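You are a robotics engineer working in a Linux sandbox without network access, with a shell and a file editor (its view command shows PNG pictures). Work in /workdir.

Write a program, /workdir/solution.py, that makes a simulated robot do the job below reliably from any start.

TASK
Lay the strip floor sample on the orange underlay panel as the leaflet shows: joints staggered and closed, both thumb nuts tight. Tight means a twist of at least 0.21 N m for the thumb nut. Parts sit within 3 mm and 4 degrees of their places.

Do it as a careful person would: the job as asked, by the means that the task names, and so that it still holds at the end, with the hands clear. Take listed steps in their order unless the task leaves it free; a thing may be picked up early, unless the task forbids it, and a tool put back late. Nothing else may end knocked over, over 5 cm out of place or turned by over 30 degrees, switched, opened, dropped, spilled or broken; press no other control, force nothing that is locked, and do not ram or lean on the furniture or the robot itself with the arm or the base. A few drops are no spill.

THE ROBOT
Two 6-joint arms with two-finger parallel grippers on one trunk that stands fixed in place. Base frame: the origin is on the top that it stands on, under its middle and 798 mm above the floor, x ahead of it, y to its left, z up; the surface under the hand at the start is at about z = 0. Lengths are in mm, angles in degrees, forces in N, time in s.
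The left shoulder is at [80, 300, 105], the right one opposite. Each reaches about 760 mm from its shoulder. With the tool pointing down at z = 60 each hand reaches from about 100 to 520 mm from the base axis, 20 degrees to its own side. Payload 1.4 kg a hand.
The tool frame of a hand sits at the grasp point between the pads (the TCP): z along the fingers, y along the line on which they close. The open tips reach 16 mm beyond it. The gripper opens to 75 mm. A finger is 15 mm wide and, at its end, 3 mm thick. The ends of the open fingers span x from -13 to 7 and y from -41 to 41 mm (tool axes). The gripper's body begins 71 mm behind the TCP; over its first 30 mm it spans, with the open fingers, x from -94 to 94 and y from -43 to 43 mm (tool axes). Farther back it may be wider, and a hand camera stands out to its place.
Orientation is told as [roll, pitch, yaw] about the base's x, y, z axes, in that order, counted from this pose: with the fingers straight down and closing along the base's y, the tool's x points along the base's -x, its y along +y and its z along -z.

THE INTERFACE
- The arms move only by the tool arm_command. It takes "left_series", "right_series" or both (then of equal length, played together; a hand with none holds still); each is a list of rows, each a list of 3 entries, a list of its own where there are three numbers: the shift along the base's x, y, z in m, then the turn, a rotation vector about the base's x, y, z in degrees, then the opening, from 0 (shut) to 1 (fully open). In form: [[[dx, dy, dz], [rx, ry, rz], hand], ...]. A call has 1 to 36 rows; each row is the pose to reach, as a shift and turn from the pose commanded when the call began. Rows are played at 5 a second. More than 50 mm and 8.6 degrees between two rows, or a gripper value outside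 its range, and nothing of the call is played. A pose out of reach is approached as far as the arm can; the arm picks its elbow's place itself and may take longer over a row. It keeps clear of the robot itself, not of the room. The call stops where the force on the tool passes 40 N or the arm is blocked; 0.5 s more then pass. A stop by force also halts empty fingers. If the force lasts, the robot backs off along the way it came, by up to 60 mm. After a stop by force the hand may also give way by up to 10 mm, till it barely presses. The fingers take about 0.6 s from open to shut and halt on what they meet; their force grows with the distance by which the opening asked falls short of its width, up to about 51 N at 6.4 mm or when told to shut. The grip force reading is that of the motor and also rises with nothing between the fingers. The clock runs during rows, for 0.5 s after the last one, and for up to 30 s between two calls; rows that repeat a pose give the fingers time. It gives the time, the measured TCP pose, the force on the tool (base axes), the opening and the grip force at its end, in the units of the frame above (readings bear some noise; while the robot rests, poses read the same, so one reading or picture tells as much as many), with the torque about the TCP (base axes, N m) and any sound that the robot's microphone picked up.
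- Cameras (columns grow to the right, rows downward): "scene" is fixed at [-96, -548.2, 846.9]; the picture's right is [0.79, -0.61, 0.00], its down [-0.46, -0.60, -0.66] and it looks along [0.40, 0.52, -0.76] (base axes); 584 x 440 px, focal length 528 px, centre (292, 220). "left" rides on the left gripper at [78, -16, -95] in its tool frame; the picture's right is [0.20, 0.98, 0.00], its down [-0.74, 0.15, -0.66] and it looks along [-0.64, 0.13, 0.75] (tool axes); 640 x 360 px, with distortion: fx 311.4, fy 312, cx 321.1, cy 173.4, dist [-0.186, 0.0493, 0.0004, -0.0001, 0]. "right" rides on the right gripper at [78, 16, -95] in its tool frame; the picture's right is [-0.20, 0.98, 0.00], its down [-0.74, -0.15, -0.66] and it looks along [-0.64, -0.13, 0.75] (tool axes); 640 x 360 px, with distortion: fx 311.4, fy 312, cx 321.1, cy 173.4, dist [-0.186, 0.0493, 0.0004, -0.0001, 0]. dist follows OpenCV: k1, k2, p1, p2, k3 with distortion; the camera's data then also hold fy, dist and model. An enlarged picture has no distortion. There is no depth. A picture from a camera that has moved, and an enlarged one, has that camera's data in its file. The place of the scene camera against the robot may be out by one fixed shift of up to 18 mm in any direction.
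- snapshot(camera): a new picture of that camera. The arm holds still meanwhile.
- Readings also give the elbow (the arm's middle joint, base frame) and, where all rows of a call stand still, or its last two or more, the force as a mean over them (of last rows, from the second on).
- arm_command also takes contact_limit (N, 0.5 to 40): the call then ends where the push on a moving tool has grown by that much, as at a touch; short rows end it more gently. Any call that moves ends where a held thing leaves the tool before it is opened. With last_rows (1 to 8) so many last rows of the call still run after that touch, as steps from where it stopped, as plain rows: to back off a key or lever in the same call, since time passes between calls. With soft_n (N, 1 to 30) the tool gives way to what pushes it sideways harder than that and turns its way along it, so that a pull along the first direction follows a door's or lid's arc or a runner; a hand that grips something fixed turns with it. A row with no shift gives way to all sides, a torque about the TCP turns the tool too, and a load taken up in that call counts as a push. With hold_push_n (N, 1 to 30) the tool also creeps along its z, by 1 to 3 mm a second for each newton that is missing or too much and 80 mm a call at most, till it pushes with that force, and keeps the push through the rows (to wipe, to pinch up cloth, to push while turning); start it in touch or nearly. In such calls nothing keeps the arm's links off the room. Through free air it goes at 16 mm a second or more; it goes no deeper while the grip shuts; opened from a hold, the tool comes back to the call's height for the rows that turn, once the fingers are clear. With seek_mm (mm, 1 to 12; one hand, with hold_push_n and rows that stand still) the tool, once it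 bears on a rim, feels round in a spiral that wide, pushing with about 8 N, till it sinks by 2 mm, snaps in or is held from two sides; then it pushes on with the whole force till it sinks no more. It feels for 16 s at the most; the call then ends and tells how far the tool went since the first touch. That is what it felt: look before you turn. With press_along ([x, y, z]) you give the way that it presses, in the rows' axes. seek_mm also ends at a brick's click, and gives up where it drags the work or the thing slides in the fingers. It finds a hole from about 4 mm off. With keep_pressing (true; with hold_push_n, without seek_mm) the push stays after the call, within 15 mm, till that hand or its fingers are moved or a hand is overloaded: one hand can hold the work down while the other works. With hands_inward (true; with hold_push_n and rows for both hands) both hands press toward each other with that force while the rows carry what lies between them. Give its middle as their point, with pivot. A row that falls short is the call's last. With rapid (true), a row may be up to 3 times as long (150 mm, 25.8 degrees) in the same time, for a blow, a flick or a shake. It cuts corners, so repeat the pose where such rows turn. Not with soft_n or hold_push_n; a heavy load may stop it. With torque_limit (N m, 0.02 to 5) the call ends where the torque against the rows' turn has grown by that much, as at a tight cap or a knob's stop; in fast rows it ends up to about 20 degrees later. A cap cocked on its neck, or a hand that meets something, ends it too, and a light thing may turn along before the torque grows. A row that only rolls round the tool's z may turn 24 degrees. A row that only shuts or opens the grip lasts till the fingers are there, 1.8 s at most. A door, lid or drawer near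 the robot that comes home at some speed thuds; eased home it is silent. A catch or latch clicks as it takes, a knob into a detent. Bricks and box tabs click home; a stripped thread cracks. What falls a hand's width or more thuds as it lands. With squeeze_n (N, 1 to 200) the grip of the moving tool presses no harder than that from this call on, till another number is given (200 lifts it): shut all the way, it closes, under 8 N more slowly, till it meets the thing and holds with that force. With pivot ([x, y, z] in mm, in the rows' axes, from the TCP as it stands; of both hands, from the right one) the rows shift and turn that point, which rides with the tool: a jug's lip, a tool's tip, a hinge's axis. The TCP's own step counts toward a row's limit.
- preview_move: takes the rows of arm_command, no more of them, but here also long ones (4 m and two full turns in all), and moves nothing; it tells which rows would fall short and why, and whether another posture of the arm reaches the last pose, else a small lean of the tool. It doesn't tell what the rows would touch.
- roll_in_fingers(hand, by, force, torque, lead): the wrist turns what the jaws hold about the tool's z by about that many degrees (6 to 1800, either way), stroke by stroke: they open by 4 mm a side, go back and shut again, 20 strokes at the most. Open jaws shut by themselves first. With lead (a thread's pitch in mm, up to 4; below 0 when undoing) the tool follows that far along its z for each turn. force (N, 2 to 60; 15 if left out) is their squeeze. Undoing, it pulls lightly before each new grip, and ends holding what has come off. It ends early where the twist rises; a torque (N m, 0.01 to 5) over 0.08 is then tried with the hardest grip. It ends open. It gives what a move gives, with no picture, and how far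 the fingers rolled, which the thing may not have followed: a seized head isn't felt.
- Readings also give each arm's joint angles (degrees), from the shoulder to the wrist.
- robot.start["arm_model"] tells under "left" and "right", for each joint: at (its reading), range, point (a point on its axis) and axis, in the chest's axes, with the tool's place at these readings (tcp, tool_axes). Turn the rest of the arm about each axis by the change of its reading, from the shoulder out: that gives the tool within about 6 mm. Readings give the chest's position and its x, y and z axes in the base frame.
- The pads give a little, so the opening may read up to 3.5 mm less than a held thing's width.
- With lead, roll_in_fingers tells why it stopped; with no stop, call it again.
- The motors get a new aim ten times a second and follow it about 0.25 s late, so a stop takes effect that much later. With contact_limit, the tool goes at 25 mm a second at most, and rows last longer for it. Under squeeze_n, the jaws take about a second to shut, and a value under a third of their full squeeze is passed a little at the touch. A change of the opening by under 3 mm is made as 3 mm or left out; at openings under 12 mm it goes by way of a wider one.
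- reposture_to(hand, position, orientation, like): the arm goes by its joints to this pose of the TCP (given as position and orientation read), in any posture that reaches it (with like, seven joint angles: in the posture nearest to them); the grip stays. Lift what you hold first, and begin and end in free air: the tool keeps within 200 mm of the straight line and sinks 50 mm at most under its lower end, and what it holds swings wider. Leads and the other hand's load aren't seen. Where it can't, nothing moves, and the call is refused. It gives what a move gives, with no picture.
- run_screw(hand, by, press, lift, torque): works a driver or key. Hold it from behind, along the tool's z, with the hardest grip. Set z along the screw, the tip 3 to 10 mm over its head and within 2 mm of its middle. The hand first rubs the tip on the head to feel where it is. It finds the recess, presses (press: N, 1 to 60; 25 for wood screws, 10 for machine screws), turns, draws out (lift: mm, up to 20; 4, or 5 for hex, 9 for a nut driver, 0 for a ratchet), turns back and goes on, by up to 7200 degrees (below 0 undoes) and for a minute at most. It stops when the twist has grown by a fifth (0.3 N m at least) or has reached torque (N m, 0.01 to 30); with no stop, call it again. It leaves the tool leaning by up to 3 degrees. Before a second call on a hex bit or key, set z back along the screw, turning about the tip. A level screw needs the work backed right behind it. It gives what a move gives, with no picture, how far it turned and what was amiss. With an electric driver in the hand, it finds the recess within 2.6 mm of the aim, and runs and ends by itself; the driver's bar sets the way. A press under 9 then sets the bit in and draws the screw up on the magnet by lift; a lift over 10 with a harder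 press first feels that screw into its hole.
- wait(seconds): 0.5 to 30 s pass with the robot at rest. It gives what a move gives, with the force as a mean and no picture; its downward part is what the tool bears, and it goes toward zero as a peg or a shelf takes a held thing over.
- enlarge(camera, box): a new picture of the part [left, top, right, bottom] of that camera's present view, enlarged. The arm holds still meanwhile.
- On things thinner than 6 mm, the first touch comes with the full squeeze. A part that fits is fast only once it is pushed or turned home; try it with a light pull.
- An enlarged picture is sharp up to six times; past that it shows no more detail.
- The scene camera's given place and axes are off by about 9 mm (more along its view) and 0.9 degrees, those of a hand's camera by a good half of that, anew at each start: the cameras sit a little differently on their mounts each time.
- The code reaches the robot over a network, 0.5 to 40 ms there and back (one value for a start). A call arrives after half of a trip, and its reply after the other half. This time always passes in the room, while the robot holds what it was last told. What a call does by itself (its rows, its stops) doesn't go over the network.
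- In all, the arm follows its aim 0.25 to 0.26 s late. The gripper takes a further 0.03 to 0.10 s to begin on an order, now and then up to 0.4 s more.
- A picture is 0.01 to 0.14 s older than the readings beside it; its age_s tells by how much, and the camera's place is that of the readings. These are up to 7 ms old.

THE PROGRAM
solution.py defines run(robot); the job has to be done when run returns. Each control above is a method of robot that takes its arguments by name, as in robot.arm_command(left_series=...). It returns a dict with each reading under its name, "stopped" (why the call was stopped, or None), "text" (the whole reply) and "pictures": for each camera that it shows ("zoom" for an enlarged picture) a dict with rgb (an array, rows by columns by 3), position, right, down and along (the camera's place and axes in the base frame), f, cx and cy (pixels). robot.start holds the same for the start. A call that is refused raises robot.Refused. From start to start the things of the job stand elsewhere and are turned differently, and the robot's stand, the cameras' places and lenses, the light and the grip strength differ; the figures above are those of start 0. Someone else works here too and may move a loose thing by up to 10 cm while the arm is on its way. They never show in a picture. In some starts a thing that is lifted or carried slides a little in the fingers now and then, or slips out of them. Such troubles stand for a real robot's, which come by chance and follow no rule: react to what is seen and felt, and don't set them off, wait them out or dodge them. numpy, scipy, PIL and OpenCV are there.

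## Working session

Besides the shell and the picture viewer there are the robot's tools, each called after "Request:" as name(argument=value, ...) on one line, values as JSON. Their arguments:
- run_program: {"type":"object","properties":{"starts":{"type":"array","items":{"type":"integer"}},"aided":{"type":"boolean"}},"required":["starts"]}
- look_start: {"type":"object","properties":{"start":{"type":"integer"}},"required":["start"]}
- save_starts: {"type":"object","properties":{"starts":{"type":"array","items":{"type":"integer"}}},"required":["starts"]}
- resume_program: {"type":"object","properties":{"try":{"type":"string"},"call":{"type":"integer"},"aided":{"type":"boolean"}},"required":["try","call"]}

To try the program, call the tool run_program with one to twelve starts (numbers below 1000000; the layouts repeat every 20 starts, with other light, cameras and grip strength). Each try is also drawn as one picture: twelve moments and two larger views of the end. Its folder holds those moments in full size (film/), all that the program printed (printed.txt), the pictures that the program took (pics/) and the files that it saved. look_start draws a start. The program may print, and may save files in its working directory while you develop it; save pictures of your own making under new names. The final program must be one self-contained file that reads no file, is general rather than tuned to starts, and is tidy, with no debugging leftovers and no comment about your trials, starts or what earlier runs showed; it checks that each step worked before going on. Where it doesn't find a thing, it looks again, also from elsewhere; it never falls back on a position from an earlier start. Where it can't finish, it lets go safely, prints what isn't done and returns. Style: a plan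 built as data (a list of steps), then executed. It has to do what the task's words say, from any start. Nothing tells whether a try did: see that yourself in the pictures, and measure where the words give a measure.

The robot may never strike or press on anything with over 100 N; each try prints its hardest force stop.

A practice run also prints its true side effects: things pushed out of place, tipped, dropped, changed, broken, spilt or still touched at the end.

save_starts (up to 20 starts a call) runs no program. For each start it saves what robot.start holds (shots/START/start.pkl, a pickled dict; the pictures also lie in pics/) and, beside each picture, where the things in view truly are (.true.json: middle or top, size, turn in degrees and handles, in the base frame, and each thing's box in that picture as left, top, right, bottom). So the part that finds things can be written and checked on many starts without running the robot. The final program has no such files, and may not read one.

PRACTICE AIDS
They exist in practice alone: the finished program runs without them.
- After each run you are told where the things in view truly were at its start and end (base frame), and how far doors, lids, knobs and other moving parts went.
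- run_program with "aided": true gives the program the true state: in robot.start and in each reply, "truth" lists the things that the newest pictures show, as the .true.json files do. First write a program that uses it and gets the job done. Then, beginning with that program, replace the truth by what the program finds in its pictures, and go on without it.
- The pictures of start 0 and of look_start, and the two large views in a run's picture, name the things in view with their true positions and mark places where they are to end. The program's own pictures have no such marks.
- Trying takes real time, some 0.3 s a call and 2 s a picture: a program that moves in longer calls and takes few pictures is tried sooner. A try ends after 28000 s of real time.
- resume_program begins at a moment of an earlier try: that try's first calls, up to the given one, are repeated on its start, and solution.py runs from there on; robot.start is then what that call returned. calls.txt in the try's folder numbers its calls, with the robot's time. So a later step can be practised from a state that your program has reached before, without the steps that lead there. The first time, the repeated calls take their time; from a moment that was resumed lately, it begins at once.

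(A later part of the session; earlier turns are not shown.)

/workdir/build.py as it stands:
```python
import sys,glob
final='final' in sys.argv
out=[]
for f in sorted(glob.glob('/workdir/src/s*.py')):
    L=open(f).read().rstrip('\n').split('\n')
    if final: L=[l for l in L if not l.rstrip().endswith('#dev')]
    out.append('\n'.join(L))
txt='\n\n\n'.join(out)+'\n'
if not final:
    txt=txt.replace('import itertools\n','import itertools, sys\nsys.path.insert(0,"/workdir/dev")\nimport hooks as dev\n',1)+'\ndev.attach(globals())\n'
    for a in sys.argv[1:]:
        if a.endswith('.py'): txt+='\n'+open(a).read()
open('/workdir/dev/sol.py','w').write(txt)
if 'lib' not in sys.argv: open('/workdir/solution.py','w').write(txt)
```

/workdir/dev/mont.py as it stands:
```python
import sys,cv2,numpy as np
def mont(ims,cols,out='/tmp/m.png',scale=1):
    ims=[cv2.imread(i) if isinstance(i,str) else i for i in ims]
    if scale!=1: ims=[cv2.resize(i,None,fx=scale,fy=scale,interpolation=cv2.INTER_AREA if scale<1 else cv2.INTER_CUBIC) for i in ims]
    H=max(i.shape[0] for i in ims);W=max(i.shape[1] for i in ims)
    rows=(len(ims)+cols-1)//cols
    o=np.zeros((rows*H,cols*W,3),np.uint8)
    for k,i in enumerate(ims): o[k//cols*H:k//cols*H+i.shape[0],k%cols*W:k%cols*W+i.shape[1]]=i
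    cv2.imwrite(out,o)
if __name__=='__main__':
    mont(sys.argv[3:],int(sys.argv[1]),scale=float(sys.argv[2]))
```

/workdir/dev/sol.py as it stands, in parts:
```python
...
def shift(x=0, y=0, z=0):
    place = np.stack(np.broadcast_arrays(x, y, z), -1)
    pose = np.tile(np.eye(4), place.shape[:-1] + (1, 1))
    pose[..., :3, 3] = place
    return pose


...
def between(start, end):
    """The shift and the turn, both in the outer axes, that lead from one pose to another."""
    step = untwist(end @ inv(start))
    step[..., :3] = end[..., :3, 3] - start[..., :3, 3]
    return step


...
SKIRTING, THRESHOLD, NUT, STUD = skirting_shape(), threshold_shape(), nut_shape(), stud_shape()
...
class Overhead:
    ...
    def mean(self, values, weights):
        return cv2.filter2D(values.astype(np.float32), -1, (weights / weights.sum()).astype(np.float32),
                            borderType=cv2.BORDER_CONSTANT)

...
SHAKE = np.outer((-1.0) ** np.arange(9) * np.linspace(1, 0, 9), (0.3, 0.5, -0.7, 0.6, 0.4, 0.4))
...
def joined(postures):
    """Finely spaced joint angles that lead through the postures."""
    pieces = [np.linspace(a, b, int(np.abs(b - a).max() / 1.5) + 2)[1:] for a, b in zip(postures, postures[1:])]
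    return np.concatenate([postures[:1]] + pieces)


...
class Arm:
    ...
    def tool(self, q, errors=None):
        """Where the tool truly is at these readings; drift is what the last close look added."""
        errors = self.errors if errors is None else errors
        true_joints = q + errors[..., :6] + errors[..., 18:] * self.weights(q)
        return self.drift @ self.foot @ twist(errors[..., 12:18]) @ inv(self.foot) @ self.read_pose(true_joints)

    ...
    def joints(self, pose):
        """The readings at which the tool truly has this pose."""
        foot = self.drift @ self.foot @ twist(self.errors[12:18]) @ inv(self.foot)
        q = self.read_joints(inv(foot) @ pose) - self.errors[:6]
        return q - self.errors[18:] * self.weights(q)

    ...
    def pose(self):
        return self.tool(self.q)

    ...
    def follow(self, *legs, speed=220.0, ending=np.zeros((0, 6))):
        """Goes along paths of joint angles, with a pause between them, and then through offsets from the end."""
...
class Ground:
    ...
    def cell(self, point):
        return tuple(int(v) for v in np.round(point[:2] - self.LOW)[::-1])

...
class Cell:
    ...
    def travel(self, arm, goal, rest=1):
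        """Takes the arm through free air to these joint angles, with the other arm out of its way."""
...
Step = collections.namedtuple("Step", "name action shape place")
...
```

View /tmp/m.png

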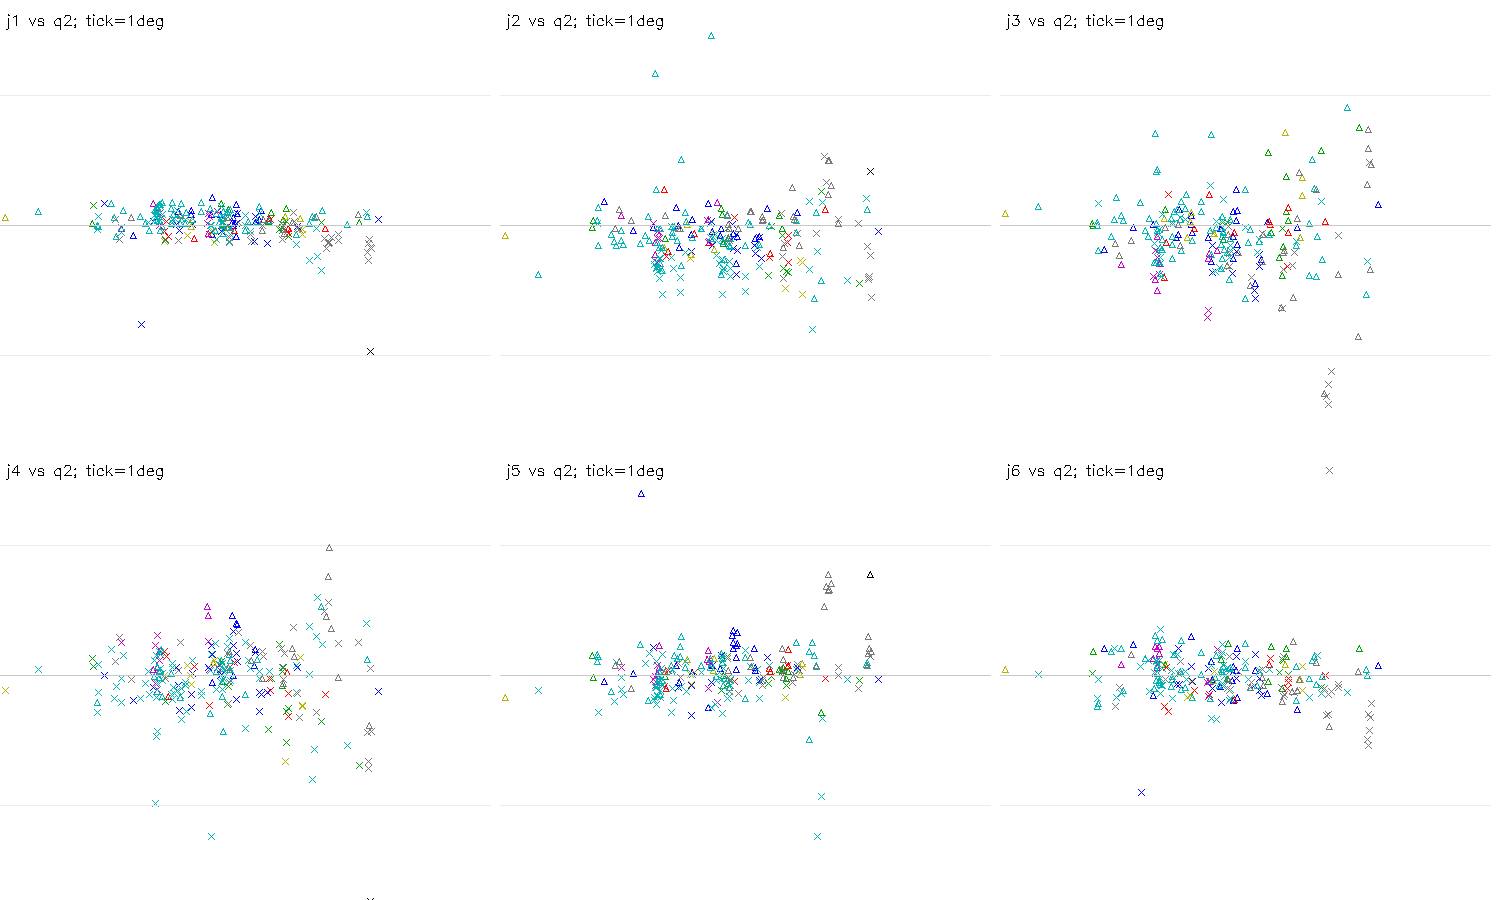

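```bash
cd /workdir && grep -E "^stock" runs/021_start125/log.txt | cut -c1-200; python3 dev/mont.py 2 0.8 runs/021_start125/n005_nut.jpg runs/021_start125/n014_inspect.jpg runs/021_start125/n017_inspect.jpg runs/021_start125/n026_inspect.jpg
```

```text
stock [('thu', 505.0, 26.0, 16.0, 0, np.float64(0.75))]
stock [('thu', 503.0, 23.0, 16.0, 0, np.float64(0.73))]
stock []
stock [('thu', 506.0, 25.0, 12.0, -170, np.float64(0.57))]
stock [('thu', 499.0, 30.0, 9.0, -146, np.float64(0.57))]
stock [('thu', 498.0, 30.0, 8.0, -147, np.float64(0.6))]
stock [('thu', 497.0, 30.0, 8.0, -147, np.float64(0.64))]
stock [('thu', 275.0, -163.0, 60.0, -94, np.float64(0.74))]
```

View /tmp/m.png

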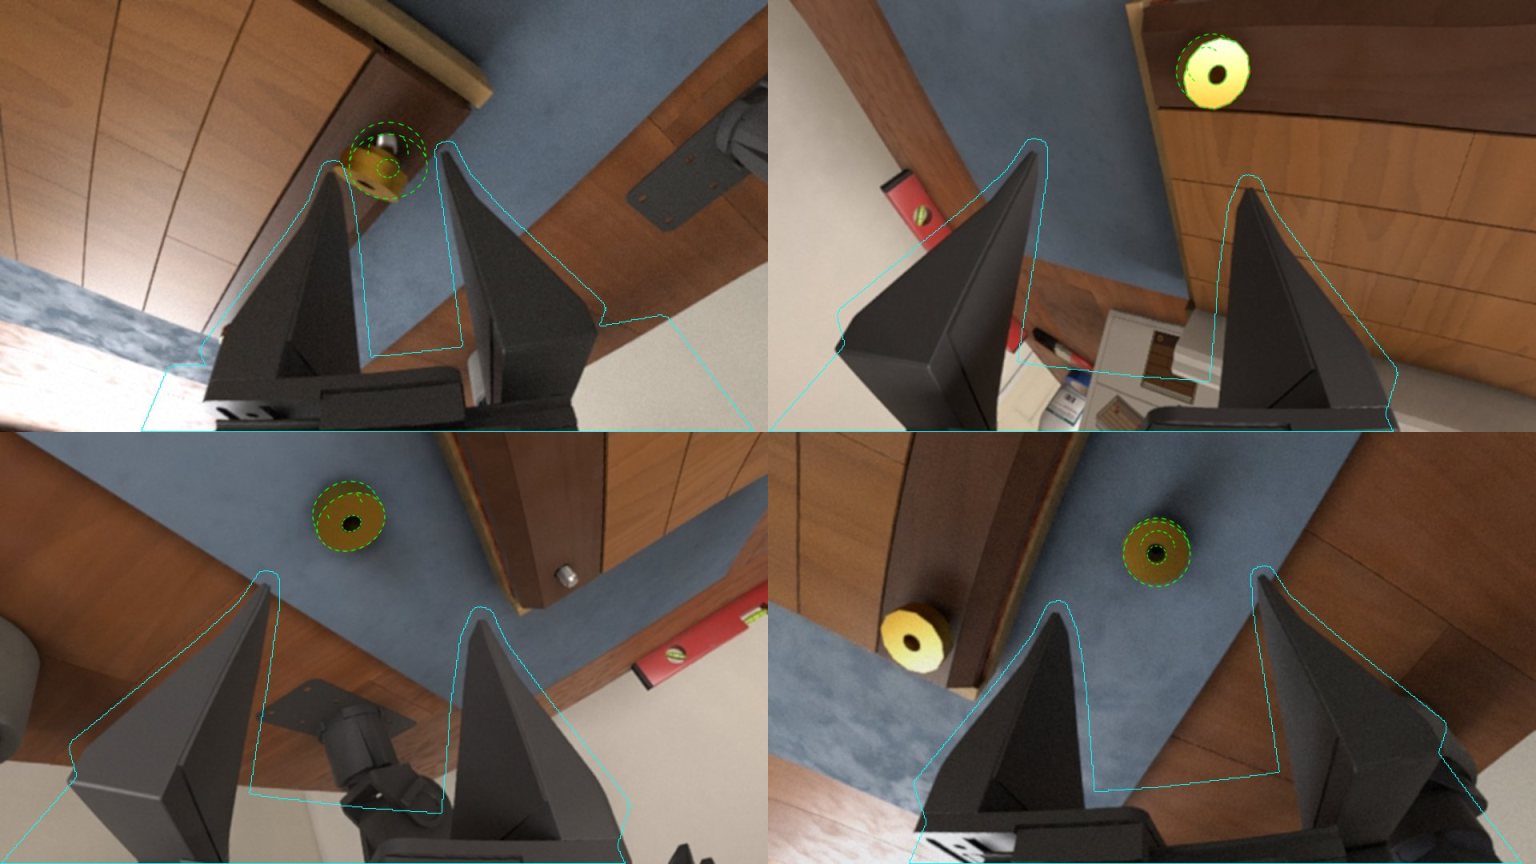

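```bash
cd /workdir && ls runs/021_start125/pics | grep png | head -24 | tr '\n' ' '; python3 dev/mont.py 3 0.8 $(ls runs/021_start125/pics/*.png | sed -n '9,20p')
```

```text
1001_left.png 1003_left.png 1006_left.png 1008_left.png 1010_left.png 1013_right.png 1015_right.png 1017_right.png 1019_right.png 1021_right.png 1025_left.png 1027_left.png 1031_right.png 1037_right.png 1044_left.png 1046_left.png 1048_left.png 1056_left.png 1061_left.png 1063_left.png 1065_left.png 1071_left.png 1076_left.png 1079_left.png 
```

View /tmp/m.png

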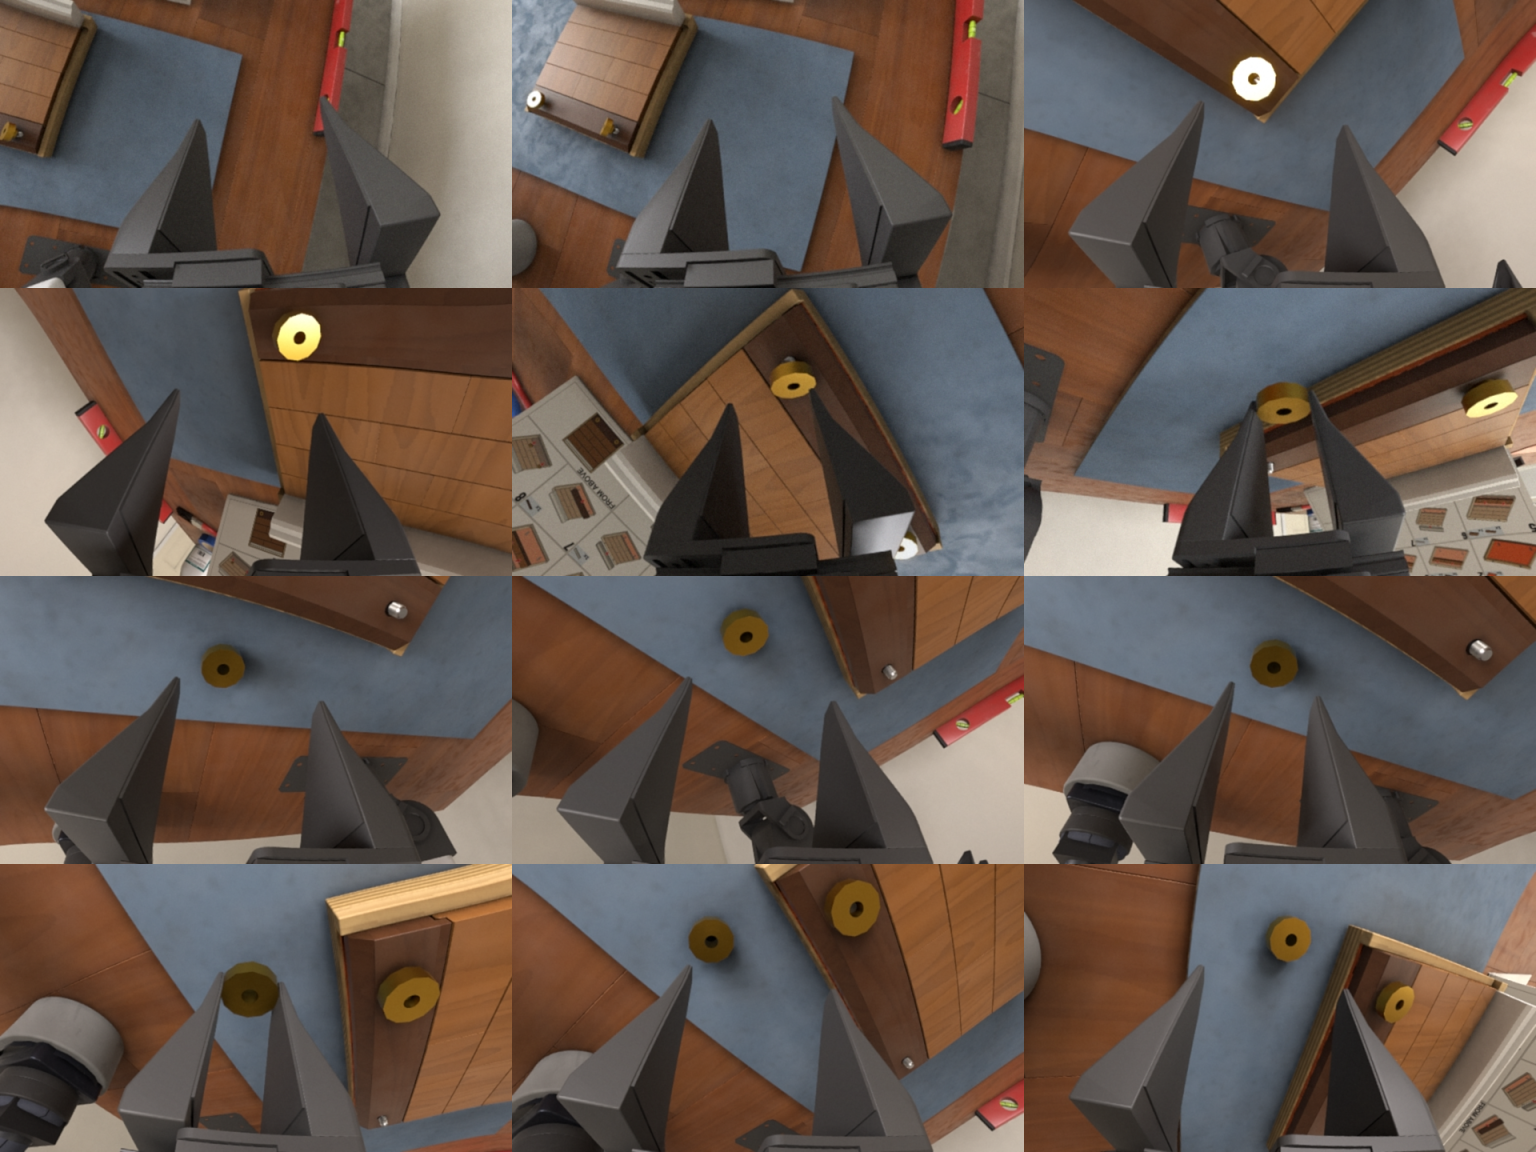

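```bash
cd /workdir && cat > dev/x_shake.py <<'EOF'
def shake_test(cell, shape, place):
    rng = np.random.default_rng(1)
    def pattern(n, rep): return np.repeat(np.outer((-1.0) ** np.arange(n) * np.linspace(1, 0, n), (0.3, 0.5, -0.7, 0.6, 0.4, 0.4)), rep, 0)
    def patt2(n, v): return np.outer((-1.0) ** np.arange(n) * np.linspace(1, 0, n), v)
    P = {'1': SHAKE, '1.7': SHAKE * 1.7, '2.5': SHAKE * 2.5, 'slow1': pattern(7, 2), 'long1.7': pattern(15, 1) * 1.7, 'same1.5': patt2(9, (0.3, 0.5, 0.7, 0.6, 0.4, 0.4)) * 1.5}
    for arm, qs in ((cell.arms[0], [(-20, 38, 52, 62, 44, -20), (0, 45, 45, 66, 0, 0)]), (cell.arms[1], [(0, 42, 52, 70, 0, 0)])):
        for q in qs:
            q = np.array(q, float)
            cell.travel(arm, q)
            dev.say('POSTURE', arm.name, q, arm.pose[:3, 3])
            for name, p in P.items():
                out = []
                for d in ((0, 0, 12), (0, 0, -12), (10, 5, 0), (-10, -5, 0)):
                    arm.follow(joined([arm.aim, arm.joints(shift(*d) @ arm.tool(q)), q]), speed=70, ending=p)
                    out.append(np.r_[between(arm.pose, arm.tool(q))[:3], q - arm.q])
                out = np.array(out)
                dev.say(name, 'rms', np.sqrt((out[:, :3] ** 2).sum(1).mean()).round(2), 'mean', out.mean(0), 'sd', out.std(0))
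dev.G['plan'] = lambda plan: [Step('probe', shake_test, NUT, plan[-1].place)]
EOF
python3 build.py dev/x_shake.py
```

```text
(no output)
```

Request:
resume_program(try="019_start125", call=726)

```text
start 125: the program ran to its end; ended at 1615 s after 78 calls; force stops 0; side effects: none; picture: runs/022_start125/film.png
truly, at the start (base frame, mm): underlay panel middle [330.0, -132.0, 36.0], turned -89.0 degrees; long floor strip middle [161.0, 72.0, 18.0], turned 156.0 degrees; short floor strip middle [179.0, -340.0, 18.0], turned 118.0 degrees; short floor strip middle [299.0, -343.0, 18.0], turned -88.0 degrees; long floor strip middle [292.0, 104.0, 18.0], turned -90.0 degrees; long floor strip middle [374.0, 105.0, 18.0], turned -89.0 degrees; short floor strip middle [381.0, -342.0, 18.0], turned -88.0 degrees; short floor strip middle [462.0, -341.0, 18.0], turned -89.0 degrees; long floor strip middle [521.0, 214.0, 17.0], turned -4.0 degrees; skirting board middle [310.0, 217.0, 34.0], turned 1.0 degrees; threshold bar middle [342.0, -526.0, 17.0], turned -71.0 degrees; thumb nut middle [524.0, 152.0, 12.0], turned 2.0 degrees; thumb nut middle [496.0, -500.0, 16.0], turned 95.0 degrees; blue work board middle [331.0, -132.0, 5.0], turned -89.0 degrees; strip floor leaflet middle [674.0, -157.0, 133.0], turned -84.0 degrees
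truly, at the end (base frame, mm): underlay panel middle [374.0, -88.0, 36.0], turned -92.0 degrees; short floor strip middle [362.0, -159.0, 41.0], turned -92.0 degrees; long floor strip middle [456.0, -43.0, 41.0], turned -92.0 degrees; long floor strip middle [366.0, -39.0, 41.0], turned -92.0 degrees; short floor strip middle [322.0, -12.0, 41.0], turned -92.0 degrees; short floor strip middle [412.0, -16.0, 41.0], turned -92.0 degrees; long floor strip middle [318.0, -132.0, 41.0], turned -92.0 degrees; skirting board middle [485.0, -92.0, 75.0], turned -92.0 degrees; threshold bar middle [274.0, -83.0, 41.0], turned -92.0 degrees; thumb nut middle [525.0, 152.0, 11.0], turned 1.0 degrees
cpu 1.1
```

```bash
cd /workdir && cat runs/022_start125/log.txt | cut -c1-200
```

```text
RESUME 726 1372.3 1372.3
CHECKPOINT call 726 probe t 1372.3
STEP probe
POSTURE left [-20.  38.  52.  62.  44. -20.] [548.31 243.6  171.38]
1 rms 2.26 mean [ 0.02 -1.33  1.53 -0.24 -0.06 -0.08 -0.03  0.38 -0.16] sd [0.43 0.67 0.61 0.12 0.13 0.36 0.35 0.15 0.08]
1.7 rms 1.55 mean [ 0.24 -1.17  0.63 -0.22 -0.02  0.06 -0.18  0.42 -0.16] sd [0.34 0.47 0.48 0.04 0.18 0.23 0.16 0.09 0.11]
2.5 rms 1.94 mean [ 0.24 -1.4   1.13 -0.25 -0.03 -0.02 -0.15  0.43 -0.1 ] sd [0.26 0.12 0.61 0.02 0.05 0.22 0.17 0.12 0.11]
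slow1 rms 1.56 mean [-0.14 -1.3   0.48 -0.22 -0.25  0.46 -0.43  0.29 -0.08] sd [0.27 0.33 0.55 0.04 0.21 0.36 0.25 0.03 0.1 ]
long1.7 rms 1.93 mean [ 0.04 -1.45  0.61 -0.26 -0.08  0.17 -0.24  0.38 -0.07] sd [0.36 0.37 0.99 0.04 0.27 0.27 0.21 0.02 0.08]
same1.5 rms 1.97 mean [-0.08 -1.23  0.94 -0.21  0.05 -0.19  0.11  0.28 -0.05] sd [0.33 0.99 0.64 0.1  0.22 0.49 0.34 0.1  0.09]
POSTURE left [ 0. 45. 45. 66.  0.  0.] [562.63 307.92 112.73]
1 rms 2.04 mean [ 0.32 -1.45  1.02 -0.22 -0.23  0.22 -0.24  0.21 -0.2 ] sd [0.27 0.43 0.82 0.07 0.2  0.42 0.3  0.07 0.16]
1.7 rms 2.39 mean [ 0.07 -0.83  2.08 -0.17 -0.66  0.8  -0.63  0.3  -0.23] sd [0.32 0.51 0.57 0.06 0.15 0.34 0.18 0.04 0.09]
2.5 rms 1.86 mean [-0.11 -0.56  1.46 -0.12 -0.62  0.84 -0.62  0.23 -0.18] sd [0.18 0.33 0.91 0.06 0.15 0.46 0.33 0.13 0.07]
slow1 rms 1.73 mean [-0.17 -1.36  0.42 -0.19 -0.62  1.07 -0.78  0.19 -0.27] sd [0.33 0.32 0.85 0.03 0.15 0.22 0.21 0.05 0.09]
long1.7 rms 2.11 mean [ 0.19 -1.75  0.12 -0.25 -0.32  0.6  -0.5   0.18 -0.14] sd [0.26 0.36 1.07 0.05 0.14 0.1  0.12 0.03 0.04]
same1.5 rms 2.54 mean [ 0.41 -1.13  1.24 -0.2  -0.3   0.31 -0.34  0.24 -0.16] sd [0.35 0.79 1.64 0.09 0.08 0.34 0.21 0.04 0.1 ]
POSTURE right [ 0. 42. 52. 70.  0.  0.] [ 532.62 -293.94  102.92]
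1 rms 1.28 mean [ 0.1   0.32  0.45 -0.04 -0.04 -0.04  0.   -0.01  0.92] sd [0.12 0.22 1.12 0.04 0.16 0.13 0.1  0.11 0.07]
1.7 rms 1.55 mean [ 0.21 -0.04  0.87 -0.11 -0.01 -0.17  0.09  0.07  0.9 ] sd [0.42 0.76 0.93 0.09 0.22 0.29 0.15 0.04 0.13]
2.5 rms 1.09 mean [ 0.13  0.27  0.48 -0.03 -0.03 -0.06  0.01 -0.09  1.03] sd [0.23 0.24 0.87 0.04 0.1  0.29 0.26 0.07 0.03]
slow1 rms 2.13 mean [ 0.35  0.6   0.79 -0.01  0.18 -0.5   0.32 -0.03  0.98] sd [0.25 0.5  1.76 0.07 0.07 0.28 0.19 0.09 0.11]
long1.7 rms 2.06 mean [ 0.55  0.18  1.5  -0.04 -0.01 -0.31  0.12 -0.09  1.02] sd [0.35 0.6  1.09 0.07 0.24 0.37 0.27 0.13 0.05]
same1.5 rms 1.77 mean [ 0.4   0.35  1.38 -0.04  0.08 -0.45  0.27 -0.03  0.97] sd [0.23 0.23 0.92 0.01 0.25 0.29 0.18 0.09 0.1 ]
```

```bash
cd /workdir && cat dev/dry.py
```

```text
# dry run of the plan: perfect kinematics, stubbed vision
import sys,os,time,traceback
os.makedirs('/tmp/dry',exist_ok=True)
from data import *
import sol
os.chdir('/tmp/dry')
from fake import Fake
class Dry(Fake):
    class Refused(Exception): pass
    def __init__(s,cell):
        s.start=cell.robot.start;s.r=dict(s.start);s.t=100;s.cell=cell;s.n=0;s.pics=0;s.turn=0;s.prev=None
        s.M={a.name:a.read_pose(cell.parking(a)) for a in cell.arms}
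        for a in cell.arms: a.robot=s;a.aim=cell.parking(a);a.take_note(s.rep());a.calibrated=True
        cell.robot=s
    def arm_command(s,**k):
        s.n+=1;stopped=None
        for a in s.cell.arms:
            R=k.get(a.name+'_series')
            if not R: continue
            assert 1<=len(R)<=36 and all(0<=r[2]<=1 for r in R)
            P=[s.M[a.name]]+[stepped(s.M[a.name],np.r_[np.array(r[0])*1000,r[1]]) for r in R]
            d=between(np.array(P[:-1]),np.array(P[1:]));f=3 if k.get('rapid') else 1
            assert norm(d[:,:3]).max()<50*f and norm(d[:,3:]).max()<8.6*f,d
            if 'torque_limit' in k:
                i=int((s.turn+np.cumsum(-d[:,5])<2800).sum());s.turn+=-d[:i,5].sum()
                if i<len(R): stopped='torque';P=P[:i+1]
            s.M[a.name]=P[-1];s.t+=len(R)*.2+.5
            w=R[-1][2]*75;T=a.tool(a.read_joints(P[-1]))
            if a.load: w=max(w,a.grip_width-.8)
            else:
                for p in s.cell.parts:
                    l=apply(inv(p.pose)@T,(0,0,12))
                    if (l>p.shape.low-3).all() and (l<p.shape.high+3).all() and s.r[a.name+'_width']>15:
                        w=max(w,28.7 if p.shape is NUT else np.abs((inv(p.pose)@T)[:3,1]).round()@(p.shape.high-p.shape.low)-.8)
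                o=s.cell.other(a)
                if o.load and norm(o.pose[:3,3]-T[:3,3])<200: w=max(w,21)
            s.r[a.name+'_width']=w
        if len(s.cell.laid)!=s.prev: s.prev=len(s.cell.laid);s.turn=0
        return dict(s.rep(),stopped=stopped)
    def snapshot(s,camera): s.pics+=1;return s.start
def fit(thing,views,spread,others=(),effort=1):
    thing.score,thing.ends,thing.seen=.9,[.9,.9],100
    if thing.shape is NUT and rb.turn>2600 and (inv(c.panel.pose)@thing.pose)[2,3]>38: thing.pose=shift(z=40.2-(inv(c.panel.pose)@thing.pose)[2,3])@thing.pose
    return thing
sol.fit=fit;sol.look_again=lambda thing,*a: fit(Thing(thing.shape,thing.pose),0,0)
def stock(cell,views=()): cell.sure=True
sol.take_stock=stock
V='-v' in sys.argv
def say(*a):
    if V or a[0] in('TROUBLE',) or (a[0]=='move' and a[4]) or a[0] in ('strokes','sighting') and '-q' not in sys.argv: print('  ',*a[:3 if a[0]=='strokes' else 5 if a[0]=='move' and not V else 99])
dev.say=say;dev.note=dev.truth=dev.checkpoint=dev.motion=lambda *a,**k:0
_route=Cell.route
def route(c,arm,start,goal):
    r=_route(c,arm,start,goal)
    if r is None and '-r' in sys.argv:
        for q in (start,goal):
            print('      q',q.round(),arm.tool(q)[:3,3].round(),'room3',c.headroom(arm,q,3).round(),'gap',c.gap(arm,q).round(),[(round(arm.tool(w[-1])[2,3]),round(c.headroom(arm,w[-1])),round(c.headroom(arm,w[-1],5))) for w in c.ascents(arm,q)])
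    return r
Cell.route=route
skip=[int(a[2:]) for a in sys.argv if a.startswith('-s')]
for n in [int(a) for a in sys.argv[1:] if a.isdigit()]:
    c=cached(n);c.sure=True;rb=Dry(c);t=time.time();print('layout',n)
    for i,step in enumerate(make_plan()):
        if skip and i<skip[0]:
            p=[p for p in c.parts if p.shape is step.shape][0];p.pose=c.panel.pose@step.place;accept(c,p);continue
        try: make_room(c,step.shape,step.place);step.action(c,step.shape,step.place)
        except Trouble as e:
            print('   FAIL',step.name,e)
            if V: traceback.print_exc()
            held=[a for a in c.arms if a.load]
            for a in held: c.parts.append(a.load);a.load=None
            P=[p for p in c.parts if p.shape is step.shape]
            if P: p=P[-1];p.pose=c.panel.pose@step.place;accept(c,p)
    print('   calls',rb.n,'pics',rb.pics,'t',round(rb.t),'cpu',round(time.time()-t))
```

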